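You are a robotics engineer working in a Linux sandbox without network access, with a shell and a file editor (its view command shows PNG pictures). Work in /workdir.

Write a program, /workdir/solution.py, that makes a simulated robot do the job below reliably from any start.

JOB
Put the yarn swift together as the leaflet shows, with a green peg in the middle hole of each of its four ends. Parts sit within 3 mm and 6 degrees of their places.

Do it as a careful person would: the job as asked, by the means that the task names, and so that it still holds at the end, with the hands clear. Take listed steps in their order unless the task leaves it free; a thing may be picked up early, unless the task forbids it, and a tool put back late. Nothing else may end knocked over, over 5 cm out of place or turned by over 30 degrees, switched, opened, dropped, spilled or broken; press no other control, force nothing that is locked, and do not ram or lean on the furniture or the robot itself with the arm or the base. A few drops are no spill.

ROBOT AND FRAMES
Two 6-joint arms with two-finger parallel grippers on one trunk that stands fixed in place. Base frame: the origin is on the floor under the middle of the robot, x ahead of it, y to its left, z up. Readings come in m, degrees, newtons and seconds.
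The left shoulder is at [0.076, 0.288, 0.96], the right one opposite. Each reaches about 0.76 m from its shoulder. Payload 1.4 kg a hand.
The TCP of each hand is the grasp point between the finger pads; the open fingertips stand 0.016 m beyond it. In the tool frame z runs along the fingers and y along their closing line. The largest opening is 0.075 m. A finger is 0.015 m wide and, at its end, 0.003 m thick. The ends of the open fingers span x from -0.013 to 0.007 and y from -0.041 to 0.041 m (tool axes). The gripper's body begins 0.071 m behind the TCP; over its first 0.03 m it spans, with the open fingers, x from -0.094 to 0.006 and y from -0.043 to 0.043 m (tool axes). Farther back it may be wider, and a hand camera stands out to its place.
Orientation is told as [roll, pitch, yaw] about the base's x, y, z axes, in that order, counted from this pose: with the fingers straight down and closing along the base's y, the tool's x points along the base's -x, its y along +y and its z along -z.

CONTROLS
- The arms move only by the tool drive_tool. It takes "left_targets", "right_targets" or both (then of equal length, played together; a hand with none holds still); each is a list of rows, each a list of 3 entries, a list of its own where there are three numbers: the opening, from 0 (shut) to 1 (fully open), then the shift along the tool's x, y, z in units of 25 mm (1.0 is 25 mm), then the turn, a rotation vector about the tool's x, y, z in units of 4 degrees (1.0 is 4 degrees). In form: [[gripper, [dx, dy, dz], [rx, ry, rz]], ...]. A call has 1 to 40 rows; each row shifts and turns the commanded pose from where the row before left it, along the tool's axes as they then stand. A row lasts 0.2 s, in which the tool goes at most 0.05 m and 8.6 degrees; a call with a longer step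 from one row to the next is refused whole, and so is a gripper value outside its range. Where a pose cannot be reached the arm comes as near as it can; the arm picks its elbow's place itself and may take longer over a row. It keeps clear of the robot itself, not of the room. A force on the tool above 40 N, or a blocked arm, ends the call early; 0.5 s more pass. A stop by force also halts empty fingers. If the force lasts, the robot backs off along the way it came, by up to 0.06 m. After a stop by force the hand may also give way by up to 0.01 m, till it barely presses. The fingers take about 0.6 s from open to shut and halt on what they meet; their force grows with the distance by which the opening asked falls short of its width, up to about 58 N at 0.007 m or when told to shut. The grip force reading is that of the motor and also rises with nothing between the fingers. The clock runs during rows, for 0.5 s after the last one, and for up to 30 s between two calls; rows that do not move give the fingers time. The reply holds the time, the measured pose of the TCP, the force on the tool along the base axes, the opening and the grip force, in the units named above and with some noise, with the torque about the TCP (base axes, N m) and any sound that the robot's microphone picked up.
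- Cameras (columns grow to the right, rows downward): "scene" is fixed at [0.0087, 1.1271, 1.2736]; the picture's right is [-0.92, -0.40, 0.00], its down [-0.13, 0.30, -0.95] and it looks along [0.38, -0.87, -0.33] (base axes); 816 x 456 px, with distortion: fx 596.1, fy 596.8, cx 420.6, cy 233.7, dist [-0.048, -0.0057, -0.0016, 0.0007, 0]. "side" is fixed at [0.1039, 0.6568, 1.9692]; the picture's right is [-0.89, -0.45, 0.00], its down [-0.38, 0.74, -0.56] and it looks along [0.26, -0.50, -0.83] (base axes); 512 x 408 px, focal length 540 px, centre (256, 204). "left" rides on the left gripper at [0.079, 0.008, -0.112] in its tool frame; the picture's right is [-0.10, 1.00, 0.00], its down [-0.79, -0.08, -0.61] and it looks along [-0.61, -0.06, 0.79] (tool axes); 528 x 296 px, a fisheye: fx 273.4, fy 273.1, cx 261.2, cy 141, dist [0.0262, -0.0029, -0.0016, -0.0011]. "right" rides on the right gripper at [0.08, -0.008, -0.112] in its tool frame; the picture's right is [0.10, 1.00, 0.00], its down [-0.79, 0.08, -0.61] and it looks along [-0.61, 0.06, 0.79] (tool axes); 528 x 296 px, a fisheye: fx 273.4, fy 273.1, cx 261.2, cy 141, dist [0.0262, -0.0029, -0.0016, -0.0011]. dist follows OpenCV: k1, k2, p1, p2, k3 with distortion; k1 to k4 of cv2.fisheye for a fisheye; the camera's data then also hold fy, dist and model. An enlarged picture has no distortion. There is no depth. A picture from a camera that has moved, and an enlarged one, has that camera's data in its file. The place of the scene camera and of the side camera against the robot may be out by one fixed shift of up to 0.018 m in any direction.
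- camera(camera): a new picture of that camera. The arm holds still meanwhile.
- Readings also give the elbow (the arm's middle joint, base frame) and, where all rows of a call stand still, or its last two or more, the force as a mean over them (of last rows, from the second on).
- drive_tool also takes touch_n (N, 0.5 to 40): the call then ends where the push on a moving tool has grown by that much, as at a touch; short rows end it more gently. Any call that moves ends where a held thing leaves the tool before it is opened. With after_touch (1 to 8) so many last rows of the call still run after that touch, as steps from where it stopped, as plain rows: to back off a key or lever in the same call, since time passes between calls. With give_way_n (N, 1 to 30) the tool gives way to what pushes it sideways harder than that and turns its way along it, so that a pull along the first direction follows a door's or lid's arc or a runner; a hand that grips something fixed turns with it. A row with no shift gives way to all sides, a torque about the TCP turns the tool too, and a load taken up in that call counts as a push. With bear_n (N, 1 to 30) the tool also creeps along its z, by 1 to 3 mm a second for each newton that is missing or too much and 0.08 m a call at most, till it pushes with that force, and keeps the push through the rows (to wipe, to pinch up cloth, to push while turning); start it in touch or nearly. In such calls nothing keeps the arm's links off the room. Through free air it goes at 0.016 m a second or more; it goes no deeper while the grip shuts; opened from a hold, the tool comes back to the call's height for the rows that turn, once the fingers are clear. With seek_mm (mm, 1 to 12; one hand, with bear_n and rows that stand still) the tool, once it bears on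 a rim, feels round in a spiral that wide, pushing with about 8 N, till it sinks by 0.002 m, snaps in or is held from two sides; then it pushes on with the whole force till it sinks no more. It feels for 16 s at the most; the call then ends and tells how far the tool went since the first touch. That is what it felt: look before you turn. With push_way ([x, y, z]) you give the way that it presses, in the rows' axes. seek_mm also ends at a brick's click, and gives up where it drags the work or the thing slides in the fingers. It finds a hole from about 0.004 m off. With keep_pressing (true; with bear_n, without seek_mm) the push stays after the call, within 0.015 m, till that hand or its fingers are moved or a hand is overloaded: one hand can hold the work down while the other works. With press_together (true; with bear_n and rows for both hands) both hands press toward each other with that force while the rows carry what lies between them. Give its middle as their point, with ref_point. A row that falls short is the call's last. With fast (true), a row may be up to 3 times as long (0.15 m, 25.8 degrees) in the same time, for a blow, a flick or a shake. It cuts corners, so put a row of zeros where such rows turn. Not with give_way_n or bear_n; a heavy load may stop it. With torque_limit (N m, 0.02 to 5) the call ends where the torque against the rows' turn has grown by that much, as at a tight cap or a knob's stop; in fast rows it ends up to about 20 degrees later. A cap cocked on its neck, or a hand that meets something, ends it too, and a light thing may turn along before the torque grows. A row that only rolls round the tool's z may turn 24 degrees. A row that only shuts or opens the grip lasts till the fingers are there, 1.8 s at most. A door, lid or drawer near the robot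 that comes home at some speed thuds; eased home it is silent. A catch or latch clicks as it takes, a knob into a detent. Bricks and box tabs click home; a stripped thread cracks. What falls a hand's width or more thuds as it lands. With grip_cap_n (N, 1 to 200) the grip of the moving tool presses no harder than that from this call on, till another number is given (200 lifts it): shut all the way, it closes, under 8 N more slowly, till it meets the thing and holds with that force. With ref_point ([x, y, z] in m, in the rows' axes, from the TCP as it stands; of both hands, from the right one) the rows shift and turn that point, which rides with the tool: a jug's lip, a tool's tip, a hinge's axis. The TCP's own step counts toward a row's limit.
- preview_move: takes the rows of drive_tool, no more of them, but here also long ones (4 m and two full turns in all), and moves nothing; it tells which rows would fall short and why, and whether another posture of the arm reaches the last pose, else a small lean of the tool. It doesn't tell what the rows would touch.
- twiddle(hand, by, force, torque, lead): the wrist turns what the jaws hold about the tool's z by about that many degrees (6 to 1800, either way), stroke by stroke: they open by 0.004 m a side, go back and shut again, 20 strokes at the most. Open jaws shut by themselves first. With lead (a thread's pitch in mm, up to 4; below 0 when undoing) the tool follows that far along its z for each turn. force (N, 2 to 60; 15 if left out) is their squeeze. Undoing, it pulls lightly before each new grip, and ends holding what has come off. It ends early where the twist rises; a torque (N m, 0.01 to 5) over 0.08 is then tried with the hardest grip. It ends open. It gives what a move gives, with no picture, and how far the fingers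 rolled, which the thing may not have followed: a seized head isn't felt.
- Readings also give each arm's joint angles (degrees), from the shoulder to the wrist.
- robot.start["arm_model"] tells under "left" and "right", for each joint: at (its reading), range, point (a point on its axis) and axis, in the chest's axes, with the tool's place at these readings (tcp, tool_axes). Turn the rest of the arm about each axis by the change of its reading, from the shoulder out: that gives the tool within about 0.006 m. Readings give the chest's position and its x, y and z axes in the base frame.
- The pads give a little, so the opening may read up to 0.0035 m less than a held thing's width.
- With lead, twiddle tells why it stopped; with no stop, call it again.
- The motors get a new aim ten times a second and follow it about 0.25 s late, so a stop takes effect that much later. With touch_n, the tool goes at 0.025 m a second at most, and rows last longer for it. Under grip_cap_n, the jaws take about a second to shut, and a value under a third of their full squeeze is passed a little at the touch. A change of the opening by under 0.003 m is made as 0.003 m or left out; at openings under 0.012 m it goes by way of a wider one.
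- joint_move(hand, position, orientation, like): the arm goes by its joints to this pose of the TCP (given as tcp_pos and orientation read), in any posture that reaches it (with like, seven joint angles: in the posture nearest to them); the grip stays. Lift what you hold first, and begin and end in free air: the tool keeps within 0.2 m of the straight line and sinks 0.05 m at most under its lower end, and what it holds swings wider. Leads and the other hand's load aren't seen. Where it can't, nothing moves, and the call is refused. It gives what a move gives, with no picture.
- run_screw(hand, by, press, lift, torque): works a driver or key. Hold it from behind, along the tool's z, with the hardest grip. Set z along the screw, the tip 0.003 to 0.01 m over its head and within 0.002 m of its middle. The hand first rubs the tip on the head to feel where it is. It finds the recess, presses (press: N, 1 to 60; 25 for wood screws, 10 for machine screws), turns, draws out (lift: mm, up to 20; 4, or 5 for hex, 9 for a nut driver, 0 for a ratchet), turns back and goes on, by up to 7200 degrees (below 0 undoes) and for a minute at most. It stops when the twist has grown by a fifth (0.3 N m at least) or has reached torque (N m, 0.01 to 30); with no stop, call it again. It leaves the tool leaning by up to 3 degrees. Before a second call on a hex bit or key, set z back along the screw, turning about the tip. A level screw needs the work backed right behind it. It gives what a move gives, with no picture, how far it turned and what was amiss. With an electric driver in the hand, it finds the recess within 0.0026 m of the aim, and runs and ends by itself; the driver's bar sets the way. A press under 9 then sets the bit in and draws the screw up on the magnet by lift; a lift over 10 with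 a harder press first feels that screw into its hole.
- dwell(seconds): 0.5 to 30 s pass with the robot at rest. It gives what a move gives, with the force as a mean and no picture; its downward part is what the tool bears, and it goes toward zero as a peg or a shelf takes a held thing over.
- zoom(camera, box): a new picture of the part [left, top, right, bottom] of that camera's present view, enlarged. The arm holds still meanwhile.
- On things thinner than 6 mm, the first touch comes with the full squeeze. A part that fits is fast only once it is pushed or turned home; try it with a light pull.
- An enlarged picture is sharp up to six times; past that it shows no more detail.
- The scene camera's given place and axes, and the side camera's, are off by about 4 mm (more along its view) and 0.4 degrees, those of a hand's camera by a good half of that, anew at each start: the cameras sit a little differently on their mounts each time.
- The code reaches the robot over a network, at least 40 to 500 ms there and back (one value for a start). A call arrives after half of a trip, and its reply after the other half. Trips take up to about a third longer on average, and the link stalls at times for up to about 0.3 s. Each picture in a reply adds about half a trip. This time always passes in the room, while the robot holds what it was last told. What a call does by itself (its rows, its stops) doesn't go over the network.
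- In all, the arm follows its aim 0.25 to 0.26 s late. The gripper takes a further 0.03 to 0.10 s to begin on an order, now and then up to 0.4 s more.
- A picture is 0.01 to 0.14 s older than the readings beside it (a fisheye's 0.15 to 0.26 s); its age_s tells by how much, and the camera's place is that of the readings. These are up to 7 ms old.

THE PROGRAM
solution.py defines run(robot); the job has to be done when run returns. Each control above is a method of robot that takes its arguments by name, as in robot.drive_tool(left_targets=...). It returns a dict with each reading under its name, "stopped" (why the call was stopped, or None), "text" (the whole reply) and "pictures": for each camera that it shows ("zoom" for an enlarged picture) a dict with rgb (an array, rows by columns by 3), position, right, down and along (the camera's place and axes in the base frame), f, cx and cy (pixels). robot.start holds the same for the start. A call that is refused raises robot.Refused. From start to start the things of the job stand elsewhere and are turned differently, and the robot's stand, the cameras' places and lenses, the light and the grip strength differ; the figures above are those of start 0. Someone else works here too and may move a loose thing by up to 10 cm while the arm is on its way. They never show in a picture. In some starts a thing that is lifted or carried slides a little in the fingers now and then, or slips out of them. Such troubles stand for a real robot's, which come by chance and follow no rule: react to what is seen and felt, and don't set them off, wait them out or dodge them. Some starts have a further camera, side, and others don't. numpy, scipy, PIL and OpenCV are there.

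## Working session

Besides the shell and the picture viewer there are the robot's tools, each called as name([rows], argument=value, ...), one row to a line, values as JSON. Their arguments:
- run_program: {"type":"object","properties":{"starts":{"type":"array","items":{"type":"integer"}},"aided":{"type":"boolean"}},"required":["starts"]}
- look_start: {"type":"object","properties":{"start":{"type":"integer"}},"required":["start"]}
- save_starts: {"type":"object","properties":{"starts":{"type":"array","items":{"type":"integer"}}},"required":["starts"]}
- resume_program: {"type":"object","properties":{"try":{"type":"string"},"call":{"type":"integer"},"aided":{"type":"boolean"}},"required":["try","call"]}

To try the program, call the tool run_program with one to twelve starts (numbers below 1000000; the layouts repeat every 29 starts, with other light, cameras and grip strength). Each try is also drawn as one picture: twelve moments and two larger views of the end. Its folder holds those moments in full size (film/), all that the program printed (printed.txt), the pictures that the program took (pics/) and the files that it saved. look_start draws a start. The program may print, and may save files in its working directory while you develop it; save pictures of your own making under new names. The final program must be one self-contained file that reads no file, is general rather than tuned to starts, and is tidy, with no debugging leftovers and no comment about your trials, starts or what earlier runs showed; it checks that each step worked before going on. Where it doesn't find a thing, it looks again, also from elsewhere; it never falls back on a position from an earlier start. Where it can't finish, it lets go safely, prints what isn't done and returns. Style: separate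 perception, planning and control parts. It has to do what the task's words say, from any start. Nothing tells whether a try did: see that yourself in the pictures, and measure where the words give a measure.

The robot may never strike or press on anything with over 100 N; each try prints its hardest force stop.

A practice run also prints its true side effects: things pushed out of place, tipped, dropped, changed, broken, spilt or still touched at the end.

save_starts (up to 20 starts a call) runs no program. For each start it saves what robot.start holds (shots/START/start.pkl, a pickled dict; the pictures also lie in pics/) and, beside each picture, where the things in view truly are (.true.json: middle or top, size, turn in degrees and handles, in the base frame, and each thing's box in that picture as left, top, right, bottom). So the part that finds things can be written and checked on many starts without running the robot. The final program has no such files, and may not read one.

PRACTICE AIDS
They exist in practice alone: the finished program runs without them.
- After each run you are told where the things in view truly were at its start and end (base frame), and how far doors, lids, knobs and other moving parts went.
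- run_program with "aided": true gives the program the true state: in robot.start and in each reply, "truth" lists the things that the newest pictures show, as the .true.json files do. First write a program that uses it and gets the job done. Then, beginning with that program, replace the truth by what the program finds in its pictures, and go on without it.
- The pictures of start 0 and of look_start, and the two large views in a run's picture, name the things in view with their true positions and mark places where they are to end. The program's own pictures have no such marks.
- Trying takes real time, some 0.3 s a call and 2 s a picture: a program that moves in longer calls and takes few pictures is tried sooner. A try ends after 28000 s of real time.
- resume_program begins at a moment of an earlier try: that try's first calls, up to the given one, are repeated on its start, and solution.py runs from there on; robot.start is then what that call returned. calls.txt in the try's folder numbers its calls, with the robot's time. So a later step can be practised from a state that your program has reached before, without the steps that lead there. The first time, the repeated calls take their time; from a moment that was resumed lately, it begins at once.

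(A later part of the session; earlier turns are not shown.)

```bash
cd /workdir; ls runs | grep 059_ | head -20; grep -n "#34[0-9] \|#35[0-9] " -B3 runs/059_start158/trace.txt | sed -n 1,100p | cut -c1-260; cat dev/z_debug.py
```

```text
059_start155
059_start156
059_start157
059_start158
059_start159
059_start160
059_start161
059_start162
059_start163
059_start174
059_start175
059_start176
336-     nudge err[1.6 0.3 1.9] lag[0.6 -1.7 1.4] F[-0 -1 0] w39.9
337-  #339 r p194 W[-1 -2] grasp[1.5 -0.8 1.1][0.1 -0.1 0.1]
338-     jaw 0 -> 14.4
339:  #342 r p196 W[-1 -0] h13.4 m[61.9 -251.1] l0.7 t0.0 above12.2 dt[9.00 9.00]
340-   > steady left tilt 20 spin 270
341:TAKE fourth peg #342 t=506.1 left tilt 20 x0 spins 270 270 cost 0 at [0.444 0.112 0.788]
342-     jaw 40 -> 39.6
343:  #345 l ba82 p299 p499 ft88 lo99 up98 W[-1 -2]
344-     nudge err[0.3 1.1 0.6] lag[0.9 0.5 1.3] F[-2 0 1] w39.6
345:  #347 l ba85 p293 p499 ft96 lo99 up97 W[-0 -1]
346-     nudge err[1.1 -0.2 0.6] lag[1.3 -0.2 0.2] F[-0 -1 1] w39.6
347:  #349 l ba97 p299 p495 ft99 lo99 up99 W[-0 -1]
348-     jaw soft -> 14.7
349:  #352 l p299 p499 lo99 up95 W[-1 -3] h0.0 m[0.5 -0.1] l1.7 t0.0 above0.8 dt[-1.00 0.36] spin-3.3
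350-     nudge err[1.3 0.2 1.6] lag[2.3 -2.4 -0.2] F[-0 1 0] w14.4
351:  #355 r p196 W[-0 -2] h43.9 m[-0.6 0.4] l0.5 t0.0 above43.3 dt[9.00 9.00] spin-3.3
352:  #356 r p195 W[-0 -2] h43.7 m[-0.6 0.3] l0.5 t0.0 above43.2 dt[9.00 9.00] spin-3.3
353-SAID Trying again: the swift is not where it was.
354-   > recover
355-   > ease_off
356:  #358 l p299 p499 W[-3 -1] h0.6 m[0.9 -1.9] l2.3 t0.0 above1.3 hand[-0.4 0.1 3.0][0.3 2.9 0.3] dt[9.00 9.00] spin-3.3


# ---- development tracing (not part of the final program)
import pickle as _pickle, time as _time, traceback as _tb, io as _io, base64 as _b64, zlib as _zl
_LOG = open("trace.txt", "w")
_REC, _LOOKS = [], {}
_STATE = dict(call=0, t=0.0, last={})
def _p(*a): print(*a, file=_LOG, flush=True)
def _f(v, n=1): return "[" + " ".join(f"{x:.{n}f}" for x in np.ravel(v)) + "]"
def _d(a, b):
    e = untwist(inverse(a) @ b); return _f(e[:3] * 1000) + _f(np.degrees(e[3:]))
class _Robot:
    def __init__(self, robot): self._r, self.start, self.Refused = robot, robot.start, robot.Refused
    def __getattr__(self, name):
        def call(**kw):
            r = getattr(self._r, name)(**kw)
            _STATE["call"] += 1; _STATE["t"] = r.get("time_s", _STATE["t"]); _STATE["last"] = r
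            keep = {k: v for k, v in r.items() if k not in ("pictures", "text", "arm_model")}
            keep["pictures"] = {c: {k: v for k, v in p.items() if k != "rgb"} for c, p in (r.get("pictures") or {}).items()}
            _REC.append((name, kw, keep))
            for line in r.get("text", "").splitlines():
                if "sound" in line or "heard" in line or "stopped" in line or "short" in line: _p("   !!", _STATE["call"], line[:200])
            return r
        return call
def _dumps(obj):
    names = {id(v): k for k, v in globals().items() if isinstance(v, Shape) or isinstance(v, type) and v.__module__ == Shape.__module__}
    class P(_pickle.Pickler):
        def persistent_id(s, o): return "robot" if isinstance(o, _Robot) else names.get(id(o))
    f = _io.BytesIO(); P(f, 4).dump(obj); return _zl.compress(f.getvalue())
def _loads(blob, robot):
    class U(_pickle.Unpickler):
        def persistent_load(s, k): return robot if k == "robot" else globals()[k]
    return U(_io.BytesIO(_zl.decompress(blob))).load()
def _wrap(cls, name, before=None, after=None):
    inner = getattr(cls, name)
    def outer(self, *a, **k):
        if before: before(self, *a, **k)
        out = inner(self, *a, **k)
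        if after: after(self, out, *a, **k)
        return out
    setattr(cls, name, outer)
_SHORT = {"one board": "B1", "other board": "B2", "base": "ba", "cross foot": "ft", "lower arm": "lo", "upper arm": "up", "disc": "di",
          "first peg": "p1", "second peg": "p2", "third peg": "p3", "fourth peg": "p4"}
_TRUE = {"base": "swift base", "cross foot": "dark cross foot", "disc": "bearing disc", "lower arm": "swift arm", "upper arm": "swift arm"}
def _off(name, item):
    c = [t["centre"][:2] for t in _STATE["last"].get("truth") or [] if t["name"].endswith(_TRUE.get(name) or ("yarn peg" if "peg" in name else "board"))]
    return min((item.place[:2] - np.array(x) for x in c), key=np.linalg.norm) * 1000 if c else None
def _mis(self, step):
    m = Misfit.of(self.scene.things[step.name], self.seat(step))
    return f"h{1000 * m.height:.1f} m{_f(1000 * (turn('z', 180 - yaw_of(self.hand.pose))[:2, :2] @ m.miss))} l{m.lean:.1f} t{m.twist:.1f}"
def _looked(self, seen, *a, **k):
    th, step = self.scene.things, _STATE.get("step")
    if self.load and step and self.load.name != step.name: step = _STATE.get("steps", {}).get(self.load.name, step)
    s = " ".join(f"{_SHORT.get(n, n)}{min(99, th[n].support * 100):.0f}" for n in th if n in seen)
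    offs = [o for o in (_off(n, th[n]) for n in seen) if o is not None]
    if offs: s += " W" + _f(np.median(offs, axis=0), 0)
    if step and step.name in seen and self.scene.swift is not None:
        if self.load or k.get("unsure"): s += " " + _mis(self, step)
        if self.load and step.name in PEGS: s += f" above{1000 * Misfit.of(th[step.name], self.level_seat(step)).height:.1f}"
        if self.load and apart(self.load.pose, inverse(self.load.plan.grip.tool))[1] > 2.5: s += " hand" + _d(inverse(self.load.plan.grip.tool), self.load.pose)
        if not self.load and not k.get("unsure") and "plan" in _STATE: s += " grasp" + _d(th[step.name].pose, self.hand.pose @ inverse(_STATE["plan"].grip.tool))
    if self.load and getattr(self.load, "slopes", None) and self.load.name in PEGS:
        s += " dt" + _f([np.degrees((v - self.load.slopes[n]) @ th[n].pose[:3, 0]) if n in seen else 9 for n, v in self.scene.slopes().items()], 2)
    if "lower arm" in self.scene.built and abs(self.scene.spin) > 1: s += f" spin{self.scene.spin:.1f}"
    if k.get("swift_lost"): s += " SWIFT" + _f(self.scene.swift[:2, 3], 3) + f"y{yaw_of(self.scene.swift):.0f}"
    if k.get("missing"):
        s += "\n      " + " ".join(f"{_SHORT[n]}{_f(th[n].place, 3)}y{yaw_of(th[n].pose):.0f}l{lean_of(th[n].pose):.1f}" for n in k["missing"] if n in th)
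    _p(f"  #{_STATE['call']} {self.hand.side[0]} {s}")
def _looking(self, *a, **k): _LOOKS[_STATE["call"] + 1] = _dumps((self, a, k, _STATE.get("step")))
_wrap(Workplace, "look", before=_looking, after=_looked)
def _taking(self, step, plan, *a, **k):
    _STATE["plan"], name = plan, step.name
    _STATE.setdefault("steps", {})[name] = step
    _p(f"TAKE {name} #{_STATE['call']} t={_STATE['t']} {plan.arm.side} tilt {lean_of(plan.grip.tool):.0f} x{plan.grip.tool[0,3]*1000:.0f} spins {plan.spin} {plan.seat_spin} cost {plan.cost:.0f} at {_f(self.scene.things[name].place, 3)}")
_wrap(Builder, "take", before=_taking)
def _performing(self, step):
    _STATE.update(step=step); _STATE.pop("plan", None)
    if step.name not in self.scene.built:
        _LOOKS[-_STATE["call"]] = _dumps((self, (), {}, step))
        _p(f"STEP {step.name} #{_STATE['call']} seat {_f(self.seat(step)[:3,3],3)} yaw {yaw_of(self.seat(step)):.0f} errors", *[_f(a.errors[:6]) + _f(a.errors[9:12], 0) for a in self.arms])
_wrap(Builder, "perform", before=_performing)
for _n in ("search", "search_swift", "survey", "dive", "sink", "plug_in", "let_go", "recover", "lose", "drag", "set_down", "steady", "put_back", "ease_off"):
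    _wrap(Builder, _n, before=lambda self, *a, _n=_n, **k: _p("   >", _n, *[_f(1000 * (x[:3, 3] if x.ndim == 2 else x)) if isinstance(x, np.ndarray) else _f(1000 * x.way) + _f(lean_of(x.tool)) if isinstance(x, Drag) else f"{x.arm.side} tilt {lean_of(x.grip.tool):.0f} spin {x.spin}" if isinstance(x, Transfer) else x for x in a if not isinstance(x, Step)]))
_peg_steps = Builder.peg_steps
def _kept_steps(self):
    self.steps = getattr(self, "steps", None) or _peg_steps(self)
    return self.steps
Builder.peg_steps = _kept_steps
def _sounded(self, out, step, touches):
    _p("    sound_out", _f(1000 * np.median(touches, axis=0)), "droop", _f(1000 * out[1]), _d(step.place, out[0].place))
_wrap(Builder, "sound_out", after=_sounded)
_wrap(Hand, "stir", after=lambda self, out, r: _p(f"    stir {1000 * r:.1f}"))
_wrap(Hand, "press", after=lambda self, out, point, force: _p(f"    press {force:.0f}"))
_wrap(Hand, "nudge", after=lambda self, out, *a, **k: _p(f"     nudge err{_f((self.pose - a[0])[:3, 3] * 1000)} lag{_f(self.lag[:3] * 1000)} F{_f(_STATE['last'][self.side + '_force'], 0)} w{self.opening*1000:.1f}"))
_wrap(Hand, "shut_softly", after=lambda self, out: _p(f"     jaw soft -> {self.opening*1000:.1f}"))
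_wrap(Hand, "set_opening", after=lambda self, out, o: _p(f"     jaw {o*1000:.0f} -> {self.opening*1000:.1f}"))
def print(*a, _print=print, **k):
    _print(*a, **k)
    if "file" not in k: _p("SAID", *a)
_run, _RESUME = run, None
def run(robot):
    t0 = _time.time(); wrapped = _Robot(robot)
    if _RESUME:
        state = _loads(_b64.b64decode(_RESUME), wrapped)[0]
        Builder.__init__ = lambda self, robot: vars(self).update(vars(state))
        vars(state).setdefault("helper", None); vars(state.scene).setdefault("other_hand", [])
        if hasattr(state, "steps") and isinstance(state.steps[0].handles[0], str):
            by = {s.name: s for s in state.steps}
            for s in state.steps: s.handles = tuple(by[n] for n in s.handles)
    try: _run(wrapped)
    except Exception:
        _p(_tb.format_exc()); raise
    finally:
        _p(f"END real {_time.time() - t0:.0f}s cpu {_time.process_time():.0f}s calls {_STATE['call']}")
        _pickle.dump(dict(start=robot.start, calls=_REC, looks=_LOOKS), open("rec.pkl", "wb"))
```

```bash
cd /workdir/dev; python3 rat.py 159 330 420
```

```text
330 z        b424,47 a0/-94/0 a0/-5/0 p0/-19/0 p0/-94/0  
331 d  552.9 b424,47 a0/-94/0 a0/-5/0 p2/-19/0 p0/-94/0
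332 d  554.0 b424,47 a0/-94/0 a0/-5/0 p2/-19/0 p0/-94/0
333 z        b424,47 a0/-94/0 a0/-5/0 p2/-19/0 p0/-94/0 jaw soft ->  h2.1 m[0.4 0.1] l2.2 t0.0 above2.2 dt[-0.00 0.02] spin39.7
334 d  561.1 b424,47 a0/-94/0 a0/-5/0 p2/-19/0 p0/-94/0 p113/-18/2
335 d  563.0 b424,47 a0/-94/0 a0/-5/0 p2/-19/0 p0/-94/0 p41/-17/2
336 z        b424,47 a0/-94/0 a0/-5/0 p2/-19/0 p0/-94/0 p41/-17/2   h39.9 m[2.0 0.6] l1.3 t0.0 above40.4 dt[-0.34 -0.08] spin39
337 z        b424,47 a0/-94/0 a0/-5/0 p2/-19/0 p0/-94/0 p41/-17/2 plug_in  h39.7 m[1.6 0.6] l3.0 t0.0 above40.1 hand[-0.2 0.1 -1.2][-0
338 d  565.9 b424,47 a0/-94/0 a0/-5/0 p2/-19/0 p0/-94/0 p24/-17/1
339 z        b424,47 a0/-94/0 a0/-5/0 p2/-19/0 p0/-94/0 p24/-17/1   h22.8 m[-0.0 0.7] l0.9 t0.0 above23.2 hand[-0.3 0.1 -1.2][-
340 d  567.7 b424,47 a0/-94/0 a0/-5/0 p2/-19/0 p0/-94/0 p20/-17/2
341 z        b424,47 a0/-94/0 a0/-5/0 p2/-19/0 p0/-94/0 p20/-17/2   h18.9 m[-0.4 -0.3] l0.2 t0.0 above19.2 hand[-0.3 0.1 -1.2][
342 d  569.7 b424,47 a0/-94/0 a0/-5/1 p2/-19/0 p0/-94/0 p16/-17/1
343 z        b424,47 a0/-94/0 a0/-5/1 p2/-19/0 p0/-94/0 p16/-17/1   h16.2 m[-1.2 -1.5] l0.5 t0.0 above15.2 hand[-0.3 0.1 -1.2][
344 d  571.6 b424,47 a0/-95/0 a0/-5/1 p2/-19/0 p0/-94/0 p16/-18/1
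345 z        b424,47 a0/-95/0 a0/-5/1 p2/-19/0 p0/-94/0 p16/-18/1   h16.2 m[-1.2 -1.4] l0.7 t0.0 above15.3 hand[-0.3 0.1 -1.2][
346 d  573.5 b424,47 a0/-95/0 a0/-6/1 p2/-19/0 p0/-95/0 p16/-17/2
347 z        b424,47 a0/-95/0 a0/-6/1 p2/-19/0 p0/-95/0 p16/-17/2   h16.2 m[-1.2 -1.4] l0.6 t0.0 above15.2 hand[-0.3 0.1 -1.2][
348 d  575.4 b424,47 a0/-95/0 a0/-6/1 p2/-19/0 p0/-95/0 p16/-17/2
349 z        b424,47 a0/-95/0 a0/-6/1 p2/-19/0 p0/-95/0 p16/-17/2   h16.2 m[-1.2 -1.4] l0.3 t0.0 above15.1 hand[-0.3 0.1 -1.2][
350 d  577.3 b424,47 a0/-95/0 a0/-6/0 p2/-19/0 p0/-95/0 p16/-17/2
351 z        b424,47 a0/-95/0 a0/-6/0 p2/-19/0 p0/-95/0 p16/-17/2   h14.9 m[0.6 0.3] l0.6 t0.0 above15.2 hand[-0.3 0.1 -1.2][-0
352 d  579.4 b424,47 a0/-95/0 a0/-6/0 p2/-19/0 p0/-95/0 p12/-18/2
353 z        b424,47 a0/-95/0 a0/-6/0 p2/-19/0 p0/-95/0 p12/-18/2   h11.2 m[0.7 0.4] l0.1 t0.0 above11.6 hand[-0.2 0.1 -1.2][0.
354 d  581.3 b424,47 a0/-95/0 a0/-5/0 p2/-19/0 p0/-95/0 p8/-18/1
355 z        b424,47 a0/-95/0 a0/-5/0 p2/-19/0 p0/-95/0 p8/-18/1   h7.4 m[0.5 0.3] l0.4 t0.0 above7.8 hand[-0.2 0.1 -1.2][-0.0
356 d  583.2 b424,47 a0/-95/0 a0/-5/0 p2/-19/0 p0/-95/0 p6/-17/1
357 z        b424,47 a0/-95/0 a0/-5/0 p2/-19/0 p0/-95/0 p6/-17/1   h4.8 m[0.9 0.3] l0.3 t0.0 above5.3 hand[-0.3 0.1 -1.2][-0.0
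358 d  585.1 b424,47 a0/-95/0 a0/-5/0 p2/-19/0 p0/-95/0 p2/-18/1
359 z        b424,47 a0/-95/0 a0/-5/0 p2/-19/0 p0/-95/0 p2/-18/1   h1.1 m[0.5 0.2] l0.4 t0.0 above1.4 hand[-0.4 0.1 -1.2][-0.1
360 d  587.4 b424,47 a0/-95/0 a0/-5/0 p2/-19/0 p0/-95/0 p0/-17/0
361 d  589.9 b424,47 a0/-95/0 a0/-5/0 p2/-19/0 p0/-95/0 p0/-17/0
362 z        b424,47 a0/-95/0 a0/-5/0 p2/-19/0 p0/-95/0 p0/-17/0 let_go jaw 40 -> ease_off  h1.9 m[1.0 -0.3] l2.8 t0.0 above2.0 hand[0.7 -0.1 3.8][-0.8
363 d  592.0 b424,47 a0/-95/0 a0/-5/0 p1/-19/0 p0/-95/0 p0/-17/0
364 z        b424,47 a0/-95/0 a0/-5/0 p1/-19/0 p0/-95/0 p0/-17/0   h1.0 m[0.8 -0.4] l2.8 t0.0 above1.2 hand[0.6 -0.1 3.7][-1.0
365 d  594.5 b424,47 a0/-95/0 a0/-5/0 p0/-19/0 p0/-95/0 p0/-17/0
366 d  597.0 b424,47 a0/-95/0 a0/-5/0 p0/-19/0 p0/-95/0 p0/-17/0
367 d  602.7 b424,47 a0/-95/0 a0/-5/0 p0/-19/0 p0/-95/0 p0/-17/0
368 z        b424,47 a0/-95/0 a0/-5/0 p0/-19/0 p0/-95/0 p0/-17/0 let_go jaw 40 ->  h0.0 m[-0.1 0.1] l0.1 t0.0 spin39.6
369 d  605.9 b424,47 a0/-95/0 a0/-5/0 p0/-19/0 p0/-95/0 p0/-17/0
370 d  611.5 b424,47 a0/-95/0 a0/-5/0 p0/-19/0 p0/-95/0 p0/-17/0
371 z        b424,47 a0/-95/0 a0/-5/0 p0/-19/0 p0/-95/0 p0/-17/0 STEP first peg TAKE first peg jaw 40 -> 
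372 d  614.1 b424,47 a0/-95/0 a0/-5/0 p0/-19/0 p0/-95/0 p0/-17/0
373 z        b424,47 a0/-95/0 a0/-5/0 p0/-19/0 p0/-95/0 p0/-17/0  
374 d  617.2 b424,47 a0/-95/0 a0/-5/0 p0/-19/0 p0/-95/0 p0/-17/0
375 z        b424,47 a0/-95/0 a0/-5/0 p0/-19/0 p0/-95/0 p0/-17/0  
376 d  619.2 b424,47 a0/-95/0 a0/-5/0 p0/-19/0 p0/-95/0 p0/-17/0
377 d  621.3 b424,47 a0/-95/0 a0/-5/0 p0/-19/0 p0/-95/0 p0/-17/0
378 z        b424,47 a0/-95/0 a0/-5/0 p0/-19/0 p0/-95/0 p0/-17/0 jaw 0 ->  h12.1 m[91.3 -183.6] l1.0 t0.0 above11.4 dt[9.00 9.00] spin
379 d  623.8 b424,47 a0/-95/0 a0/-5/0 p0/-19/0 p0/-95/0 p0/-17/0
380 d  627.5 b424,47 a0/-95/0 a0/-5/0 p0/-19/0 p0/-95/0 p0/-17/0
381 z        b424,47 a0/-95/0 a0/-5/0 p0/-19/0 p0/-95/0 p0/-17/0 steady left TAKE second peg jaw 40 -> 
382 d  630.6 b424,47 a0/-95/0 a0/-5/0 p0/-19/0 p0/-95/0 p0/-17/0
383 z        b424,47 a0/-95/0 a0/-5/0 p0/-19/0 p0/-95/0 p0/-17/0  
384 d  634.1 b424,47 a0/-95/0 a0/-5/0 p0/-19/0 p0/-95/0 p0/-17/0
385 z        b424,47 a0/-95/0 a0/-5/0 p0/-19/0 p0/-95/0 p0/-17/0  
386 d  637.5 b423,48 a0/-96/0 a1/-5/4 p-1/-16/6 p0/-99/2 p-84/137/130
387 d  639.1 b419,50 a0/-98/1 a2/-8/5 p-7/-41/6 p0/-99/0
388 z        b420,49 a0/-97/0 a3/-6/3 p6/-62/4 p0/-99/1 jaw soft ->  h0.1 m[-0.2 0.2] l0.9 t0.0 above-0.3 dt[0.09 -2.67] spin36.
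389 d  644.2 b403,53 a0/-108/0 a0/-18/0 p116/-66/0 p1/-119/0 p1/-98/0
390 d  646.1 b406,52 a0/-106/0 a2/-16/4 p41/-66/0 p-5/-95/4 p1/-98/0
391 z        b405,52 a0/-106/0 a1/-15/2 p41/-66/0 p-2/-94/2 p1/-98/0   h39.7 m[24.5 -16.5] l0.0 t0.0 above39.7 dt[0.21 -2.33] spin
392 z        b406,51 a0/-107/0 a1/-17/2 p41/-66/0 p-3/-94/5 p1/-98/1 plug_in  h39.8 m[25.3 -16.5] l0.0 t0.0 above39.9 dt[0.24 -1.08] spin
393 d  650.2 b405,51 a0/-107/0 a0/-17/0 p24/-76/3 p0/-95/0 p1/-98/1
394 z        b405,51 a0/-107/0 a0/-17/0 p24/-76/3 p0/-95/0 p1/-98/1   h23.9 m[-0.4 -2.1] l2.6 t0.0 above23.9 dt[0.19 0.47] spin26
395 d  652.2 b405,51 a0/-107/0 a0/-17/0 p18/-75/1 p0/-95/0 p1/-98/1
396 z        b405,51 a0/-107/0 a0/-17/0 p18/-75/1 p0/-95/0 p1/-98/1   h18.2 m[-0.4 -0.7] l0.6 t0.0 above18.2 dt[0.21 0.52] spin26
397 d  654.3 b405,51 a0/-107/0 a0/-17/0 p19/-75/1 p0/-95/0 p1/-98/1
398 z        b405,51 a0/-107/0 a0/-17/0 p19/-75/1 p0/-95/0 p1/-98/1   h19.4 m[0.5 0.9] l0.3 t0.0 above19.3 dt[0.15 0.42] spin26.7
399 d  656.6 b405,51 a0/-107/0 a0/-17/0 p18/-76/0 p0/-95/0 p1/-98/1
400 z        b405,51 a0/-107/0 a0/-17/0 p18/-76/0 p0/-95/0 p1/-98/1   h18.2 m[0.6 -1.2] l0.5 t0.0 above18.2 dt[0.22 0.45] spin26.
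401 d  658.9 b405,51 a0/-107/0 a0/-17/0 p19/-75/1 p0/-95/0 p1/-98/1
402 z        b405,51 a0/-107/0 a0/-17/0 p19/-75/1 p0/-95/0 p1/-98/1   h19.5 m[0.3 0.5] l0.4 t0.0 above19.4 dt[0.17 0.41] spin26.9
403 d  661.5 b405,51 a0/-107/0 a0/-17/0 p17/-76/0 p0/-95/0 p1/-98/1
404 z        b405,51 a0/-107/0 a0/-17/0 p17/-76/0 p0/-95/0 p1/-98/1   h17.0 m[1.4 -0.9] l0.1 t0.0 above16.8 dt[0.01 0.43] spin26.
405 d  663.6 b405,51 a0/-107/0 a0/-17/0 p18/-75/0 p0/-95/0 p1/-98/1
406 z        b405,51 a0/-107/0 a0/-17/0 p18/-75/0 p0/-95/0 p1/-98/1   h17.9 m[0.5 -1.4] l0.5 t0.0 above18.0 dt[0.23 0.47] spin26.
407 d  666.0 b405,51 a0/-107/0 a0/-17/0 p18/-75/1 p0/-95/0 p0/-98/1
408 z        b405,51 a0/-107/0 a0/-17/0 p18/-75/1 p0/-95/0 p0/-98/1   h18.0 m[0.1 -0.4] l0.5 t0.0 above18.1 dt[0.21 0.45] spin26.
409 d  668.4 b405,51 a0/-107/0 a0/-17/0 p17/-75/1 p0/-95/0 p0/-98/1
410 z        b405,51 a0/-107/0 a0/-17/0 p17/-75/1 p0/-95/0 p0/-98/1   h17.0 m[0.9 0.1] l0.4 t0.0 above17.0 dt[0.21 0.41] spin26.8
411 d  670.5 b405,51 a0/-107/0 a0/-17/0 p14/-76/1 p0/-95/0 p0/-98/1
412 z        b405,51 a0/-107/0 a0/-17/0 p14/-76/1 p0/-95/0 p0/-98/1   h14.3 m[0.1 -0.5] l0.5 t0.0 above14.3 dt[0.22 0.53] spin27.
413 d  672.7 b405,51 a0/-107/0 a0/-17/0 p12/-75/1 p0/-95/0 p0/-98/1
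414 z        b405,51 a0/-107/0 a0/-17/0 p12/-75/1 p0/-95/0 p0/-98/1   h12.5 m[0.3 -0.0] l0.5 t0.0 above12.5 dt[0.16 0.46] spin26.
415 d  674.5 b405,51 a0/-107/0 a0/-17/0 p9/-75/1 p0/-95/0 p0/-98/1
416 z        b405,51 a0/-107/0 a0/-17/0 p9/-75/1 p0/-95/0 p0/-98/1   h9.3 m[0.2 -0.1] l0.4 t0.0 above9.3 dt[0.20 0.35] spin27.2
417 d  676.6 b405,51 a0/-107/0 a0/-17/0 p7/-75/0 p0/-95/0 p0/-98/1
418 z        b405,51 a0/-107/0 a0/-17/0 p7/-75/0 p0/-95/0 p0/-98/1   h6.8 m[0.2 0.1] l0.5 t0.0 above6.9 dt[0.19 0.23] spin27.1
419 d  678.6 b405,51 a0/-107/0 a0/-17/0 p2/-75/0 p0/-96/0 p0/-98/1
420 z        b405,51 a0/-107/0 a0/-17/0 p2/-75/0 p0/-96/0 p0/-98/1   h2.1 m[0.2 0.2] l0.5 t0.0 above2.2 dt[0.23 0.22] spin27.3
```

```bash
cd /workdir/dev; ls ../runs | sed 's/_start.*//' | sort | uniq -c | tail -22; sed -n 1,60p relook.py; sed -n 1,140p ../src/c_planning.py
```

```text
      1 038
      1 039
     12 040
     12 041
      1 042
      1 043
      1 044
     12 045
     12 046
      1 047
      1 048
     12 049
     12 050
      1 051
      1 052
      1 053
     12 054
     12 055
      1 056
      1 057
     12 058
     12 059
"""relook.py RUN call[:fit] ... : repeats these looks with the present source from the recorded state; overlays them"""
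from common import *
def folder_of(a): return a if os.path.isdir(a) else sorted(glob.glob(f'/workdir/runs/*_start{a}'))[-1]
class Run:
    def __init__(s,folder):
        s.folder=folder; D=pickle.load(open(folder+'/rec.pkl','rb')); s.start,s.calls,s.looks=D['start'],D['calls'],D['looks']
        files=sorted(glob.glob(folder+'/pics/*_zoom.png'),key=lambda f:int(os.path.basename(f).split('_')[0]))
        s.files=dict(zip([n+1 for n,c in enumerate(s.calls) if c[0]=='zoom'][::-1],files[::-1]))
    def zoom(s,**k):
        r=dict(s.calls[s.n-1][2]); r['pictures']={'zoom':dict(r['pictures']['zoom'],rgb=cv2.imread(s.files[s.n])[...,::-1])}; return r
    def builder(s,n):
        import io,zlib
        s.n=n
        class U(pickle.Unpickler):
            def persistent_load(u,k): return s if k=='robot' else globals()[k]
        b,a,k,step=U(io.BytesIO(zlib.decompress(s.looks[n]))).load()
        vars(b.scene).setdefault('other_hand',getattr(b.scene,'helper',[]))
        return b,dict(args=a,kw=k,step=step)
    def look(s,n,**over):
        """(builder, seen, fits, picture)"""
        b,L=s.builder(n); G=fit.__globals__; inner=G['fit']; fits=[]; pics=[]
        def spy(picture,items,others=()):
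            r=inner(picture,items,others); fits.append((picture,items,others,r)); return r
        G['fit']=spy; take=b.hand.picture; b.hand.picture=lambda *a:(pics.append(take(*a)),pics[0])[1]
        try: seen=b.look(*L['args'],**{**L['kw'],**over})
        finally: G['fit']=inner
        return b,seen,fits,pics[0].moved(b.hand.pose@inverse(pics[0].tool))
    def truth(s,n): return s.calls[n-1][2].get('truth') or []
if __name__=='__main__':
    ims=[]; R=None
    for a in sys.argv[1:]:
        if a.startswith('s') or a.startswith('runs'): R=Run(folder_of(a[1:] if a[0]=='s' else a)); continue
        n=int(a.split(':')[0]); b,seen,fits,q=R.look(n)
        print(n,sorted(seen),len(fits),' | '.join(' '.join('%.2f/%d'%(i.support,i.seen) for i in f[3][1]) for f in fits[-6:]))
        if ':' in a:
            p,items,others,(q,res)=fits[int(a.split(':')[1])]; im=overlay(q,res,others,S=1)
        else: im=overlay(q,[b.scene.things[k] for k in seen],[v for k,v in b.scene.things.items() if k not in seen and v.shape is not BOARD],S=1)
        cv2.putText(im,a,(5,18),0,0.6,(0,255,0),2); ims.append(im)
    mont(ims,'/workdir/dev/m1.png',min(3,len(ims)))


# ======================================================================================
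# Planning
# ======================================================================================

SIDES = {"left": 1, "right": -1}
PEG_HOLE = HOLE_OFFSETS[1]
DISC_SEAT = (BAR_HEIGHT + DISC_HEIGHT) / 2
ARM_SEAT = BAR_HEIGHT + DISC_HEIGHT
CLASH = 100.0           # the cost from which on a plan may touch something on its way
FITTING_ROOM = 10.0     # the margin that an arm needs to move finely
SHIFTING_COST = 15.0    # what it takes to be worth moving the base before building on it


@dataclass
class Grip:
    """A way to hold a part."""
    tool: np.ndarray    # the tool's pose in the part's frame
    width: float
    opening: float      # of the fingers on the way to the part and away from it
    depth: float        # how far the fingertips reach down past the part's top
    spins: tuple        # the turns about its axis that leave the part the same
    cost: float
    fine: bool = True   # whether the part can be fitted in this grip, and not only be shifted


@dataclass
class Transfer:
    """How one hand takes a part, turned by spin about its axis, and sets it down again."""
    arm: ArmModel
    grip: Grip
    spin: float
    seat_spin: float
    cost: float


@dataclass
class Drag:
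    """How one hand draws a part over the table with its shut fingertips."""
    arm: ArmModel
    tool: np.ndarray    # the tool's pose, from the part's place along the room's axes
    way: np.ndarray


def on_fingertips(tool):
    """The tool's pose, shifted so that the lowest corner of the fingertips is at the origin."""
    z, rear, front, _ = FINGER_SECTIONS[0]
    return shift(*-min(carry(tool, [(rear, 0, z), (front, 0, z)]), key=lambda corner: corner[2])) @ tool


def grip_at(x, tip_height, tilt):
    """The tool pose whose lowest fingertip corner is at this height."""
    return shift(x, 0, tip_height + on_fingertips(pointing(tilt))[2, 3]) @ pointing(tilt)


def grips_for(shape):
    """The grips that suit a part."""
    around = tuple(range(0, 360, 15))
    if shape is DISC:
        return [Grip(grip_at(-0.012 * np.sin(np.radians(tilt)) - 0.002, -0.0035, tilt), 2 * DISC_RADIUS, 0.066,
                     0.01, around, (tilt / 12)**2, fine=tilt < 30) for tilt in (5, 15, 22, 28, 35, 42, 47)]
    if shape is SEATED_PEG:
        return [Grip(grip_at(0.0, PEG_LENGTH - depth, tilt), 2 * PEG_RADIUS, 0.04, depth, around,
                     ((tilt - 15) / 10)**2 + 100 * (0.05 - depth))
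                for tilt in (10, 20, 28, 35, 42) for depth in (0.05, 0.03)]
    if shape is PEG:    # lying; fingers that lean toward the tenon can stand it up
        return [Grip(inverse(LYING) @ grip_at(x, -0.0055, tilt), 2 * PEG_RADIUS, 0.036, 0.014,
                     tuple(range(0, 360, 10)), abs(tilt + 32) / 10, fine=tilt < -20 and x > 0.06)
                for x in (0.065, 0.025) for tilt in (-32, -25, -10, 5, 20, 28, 35, 42)]
    return [Grip(grip_at(-offset, -0.0045, tilt), BAR_WIDTH, 0.052, 0.014, (0, 180),
                 ((tilt - 15) / 9)**2 + 700 * (offset - 0.048))
            for tilt in (5, 15, 25, 35) for offset in (0.048, 0.065)]


def reach_cost(margin, room=0.0):
    return np.where(margin > 2, np.maximum(38 - margin, 0)**2 / 30 + CLASH * (margin < room), np.inf)


def crowding_cost(tool, opening, things):
    """The cost of having the hand close to things; beyond CLASH if it would touch them."""
    fingers, body = (carry(tool, points) for points in gripper_points(opening))
    boards, others = ([item for item in things if (item.shape is BOARD) == flat] for flat in (True, False))
    floor = min(min(points[:, 2].min() - TABLE, nearest_gap(points, boards)) for points in (fingers, body))
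    gap = min(nearest_gap(fingers, others), nearest_gap(body, others) - 0.005, 10 * floor)
    return 2000 * max(0.0, 0.012 - gap) if gap > 0 else CLASH - 5000 * gap


def crossing_cost(side, tool):
    """The cost of reaching over toward the other arm where that one rests; beyond CLASH if they would meet."""
    other = next(other for other in SIDES if other != side)
    across = SIDES[other] * tool[1, 3]
    if across < 0.1:
        return 0.0
    gap = balls_gap(arm_balls(side, np.array([tool, raised(tool, 0.1)])), arm_balls(other, rest_pose(other)[None]))
    return 100 * (across - 0.1) + CLASH * (gap < 0.02)


def spin_costs(arm, poses, grip):
    """For each spin, what it costs the arm to have the tool at a part in all these poses; and the first tool pose."""
    tools = np.array([[pose @ turn("z", spin) @ grip.tool for spin in grip.spins] for pose in poses])
    costs = reach_cost(np.minimum(arm.margin(tools), arm.margin(raised(tools, 0.05))).min(axis=0), FITTING_ROOM)
    costs = costs + 0.02 * abs(arm.read_joints(tools[0])[0][:, 5])
    costs[tools[0, :, 2, 3] - abs(tools[0, :, 2, 1]) * grip.opening < TABLE] = np.inf
    return costs, tools[0]


def best_spin(arm, poses, grip, things):
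    """The cheapest way to have the tool at a part in the first pose, and go on to the others: cost and spin."""
    costs, tools = spin_costs(arm, poses, grip)
    best = (np.inf, 0.0)
    for k in np.argsort(costs):
        if costs[k] < best[0]:
            cost = costs[k] + crowding_cost(tools[k], grip.opening, things) + crossing_cost(arm.side, tools[k])
            best = min(best, (cost, grip.spins[k]))
    return best


def ways_to_take(arms, item, things, fitting=True):
    """The beginnings of transfers: for each hand and grip, the easiest way to take the item."""
    takes = []
    for arm, grip in itertools.product(arms, [grip for grip in grips_for(item.shape) if grip.fine or not fitting]):
        cost, spin = best_spin(arm, [item.pose], grip, things)
        takes.append(Transfer(arm, grip, spin, spin, cost + grip.cost))
    return takes


def plan_transfer(takes, seats, things, fitting=True):
    """The easiest way to end one of these transfers at the first seat and go on to the others, or None."""
    best, limit = None, 2 * CLASH
    for take in takes:
        if take.cost < limit and (take.grip.fine or not fitting):
            cost, spin = best_spin(take.arm, seats, take.grip, things)
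            if take.cost + cost < limit:
                best = replace(take, seat_spin=spin, cost=take.cost + cost)
                limit = best.cost
    return best


def stances(arm, seat, grip, things, heights):
```

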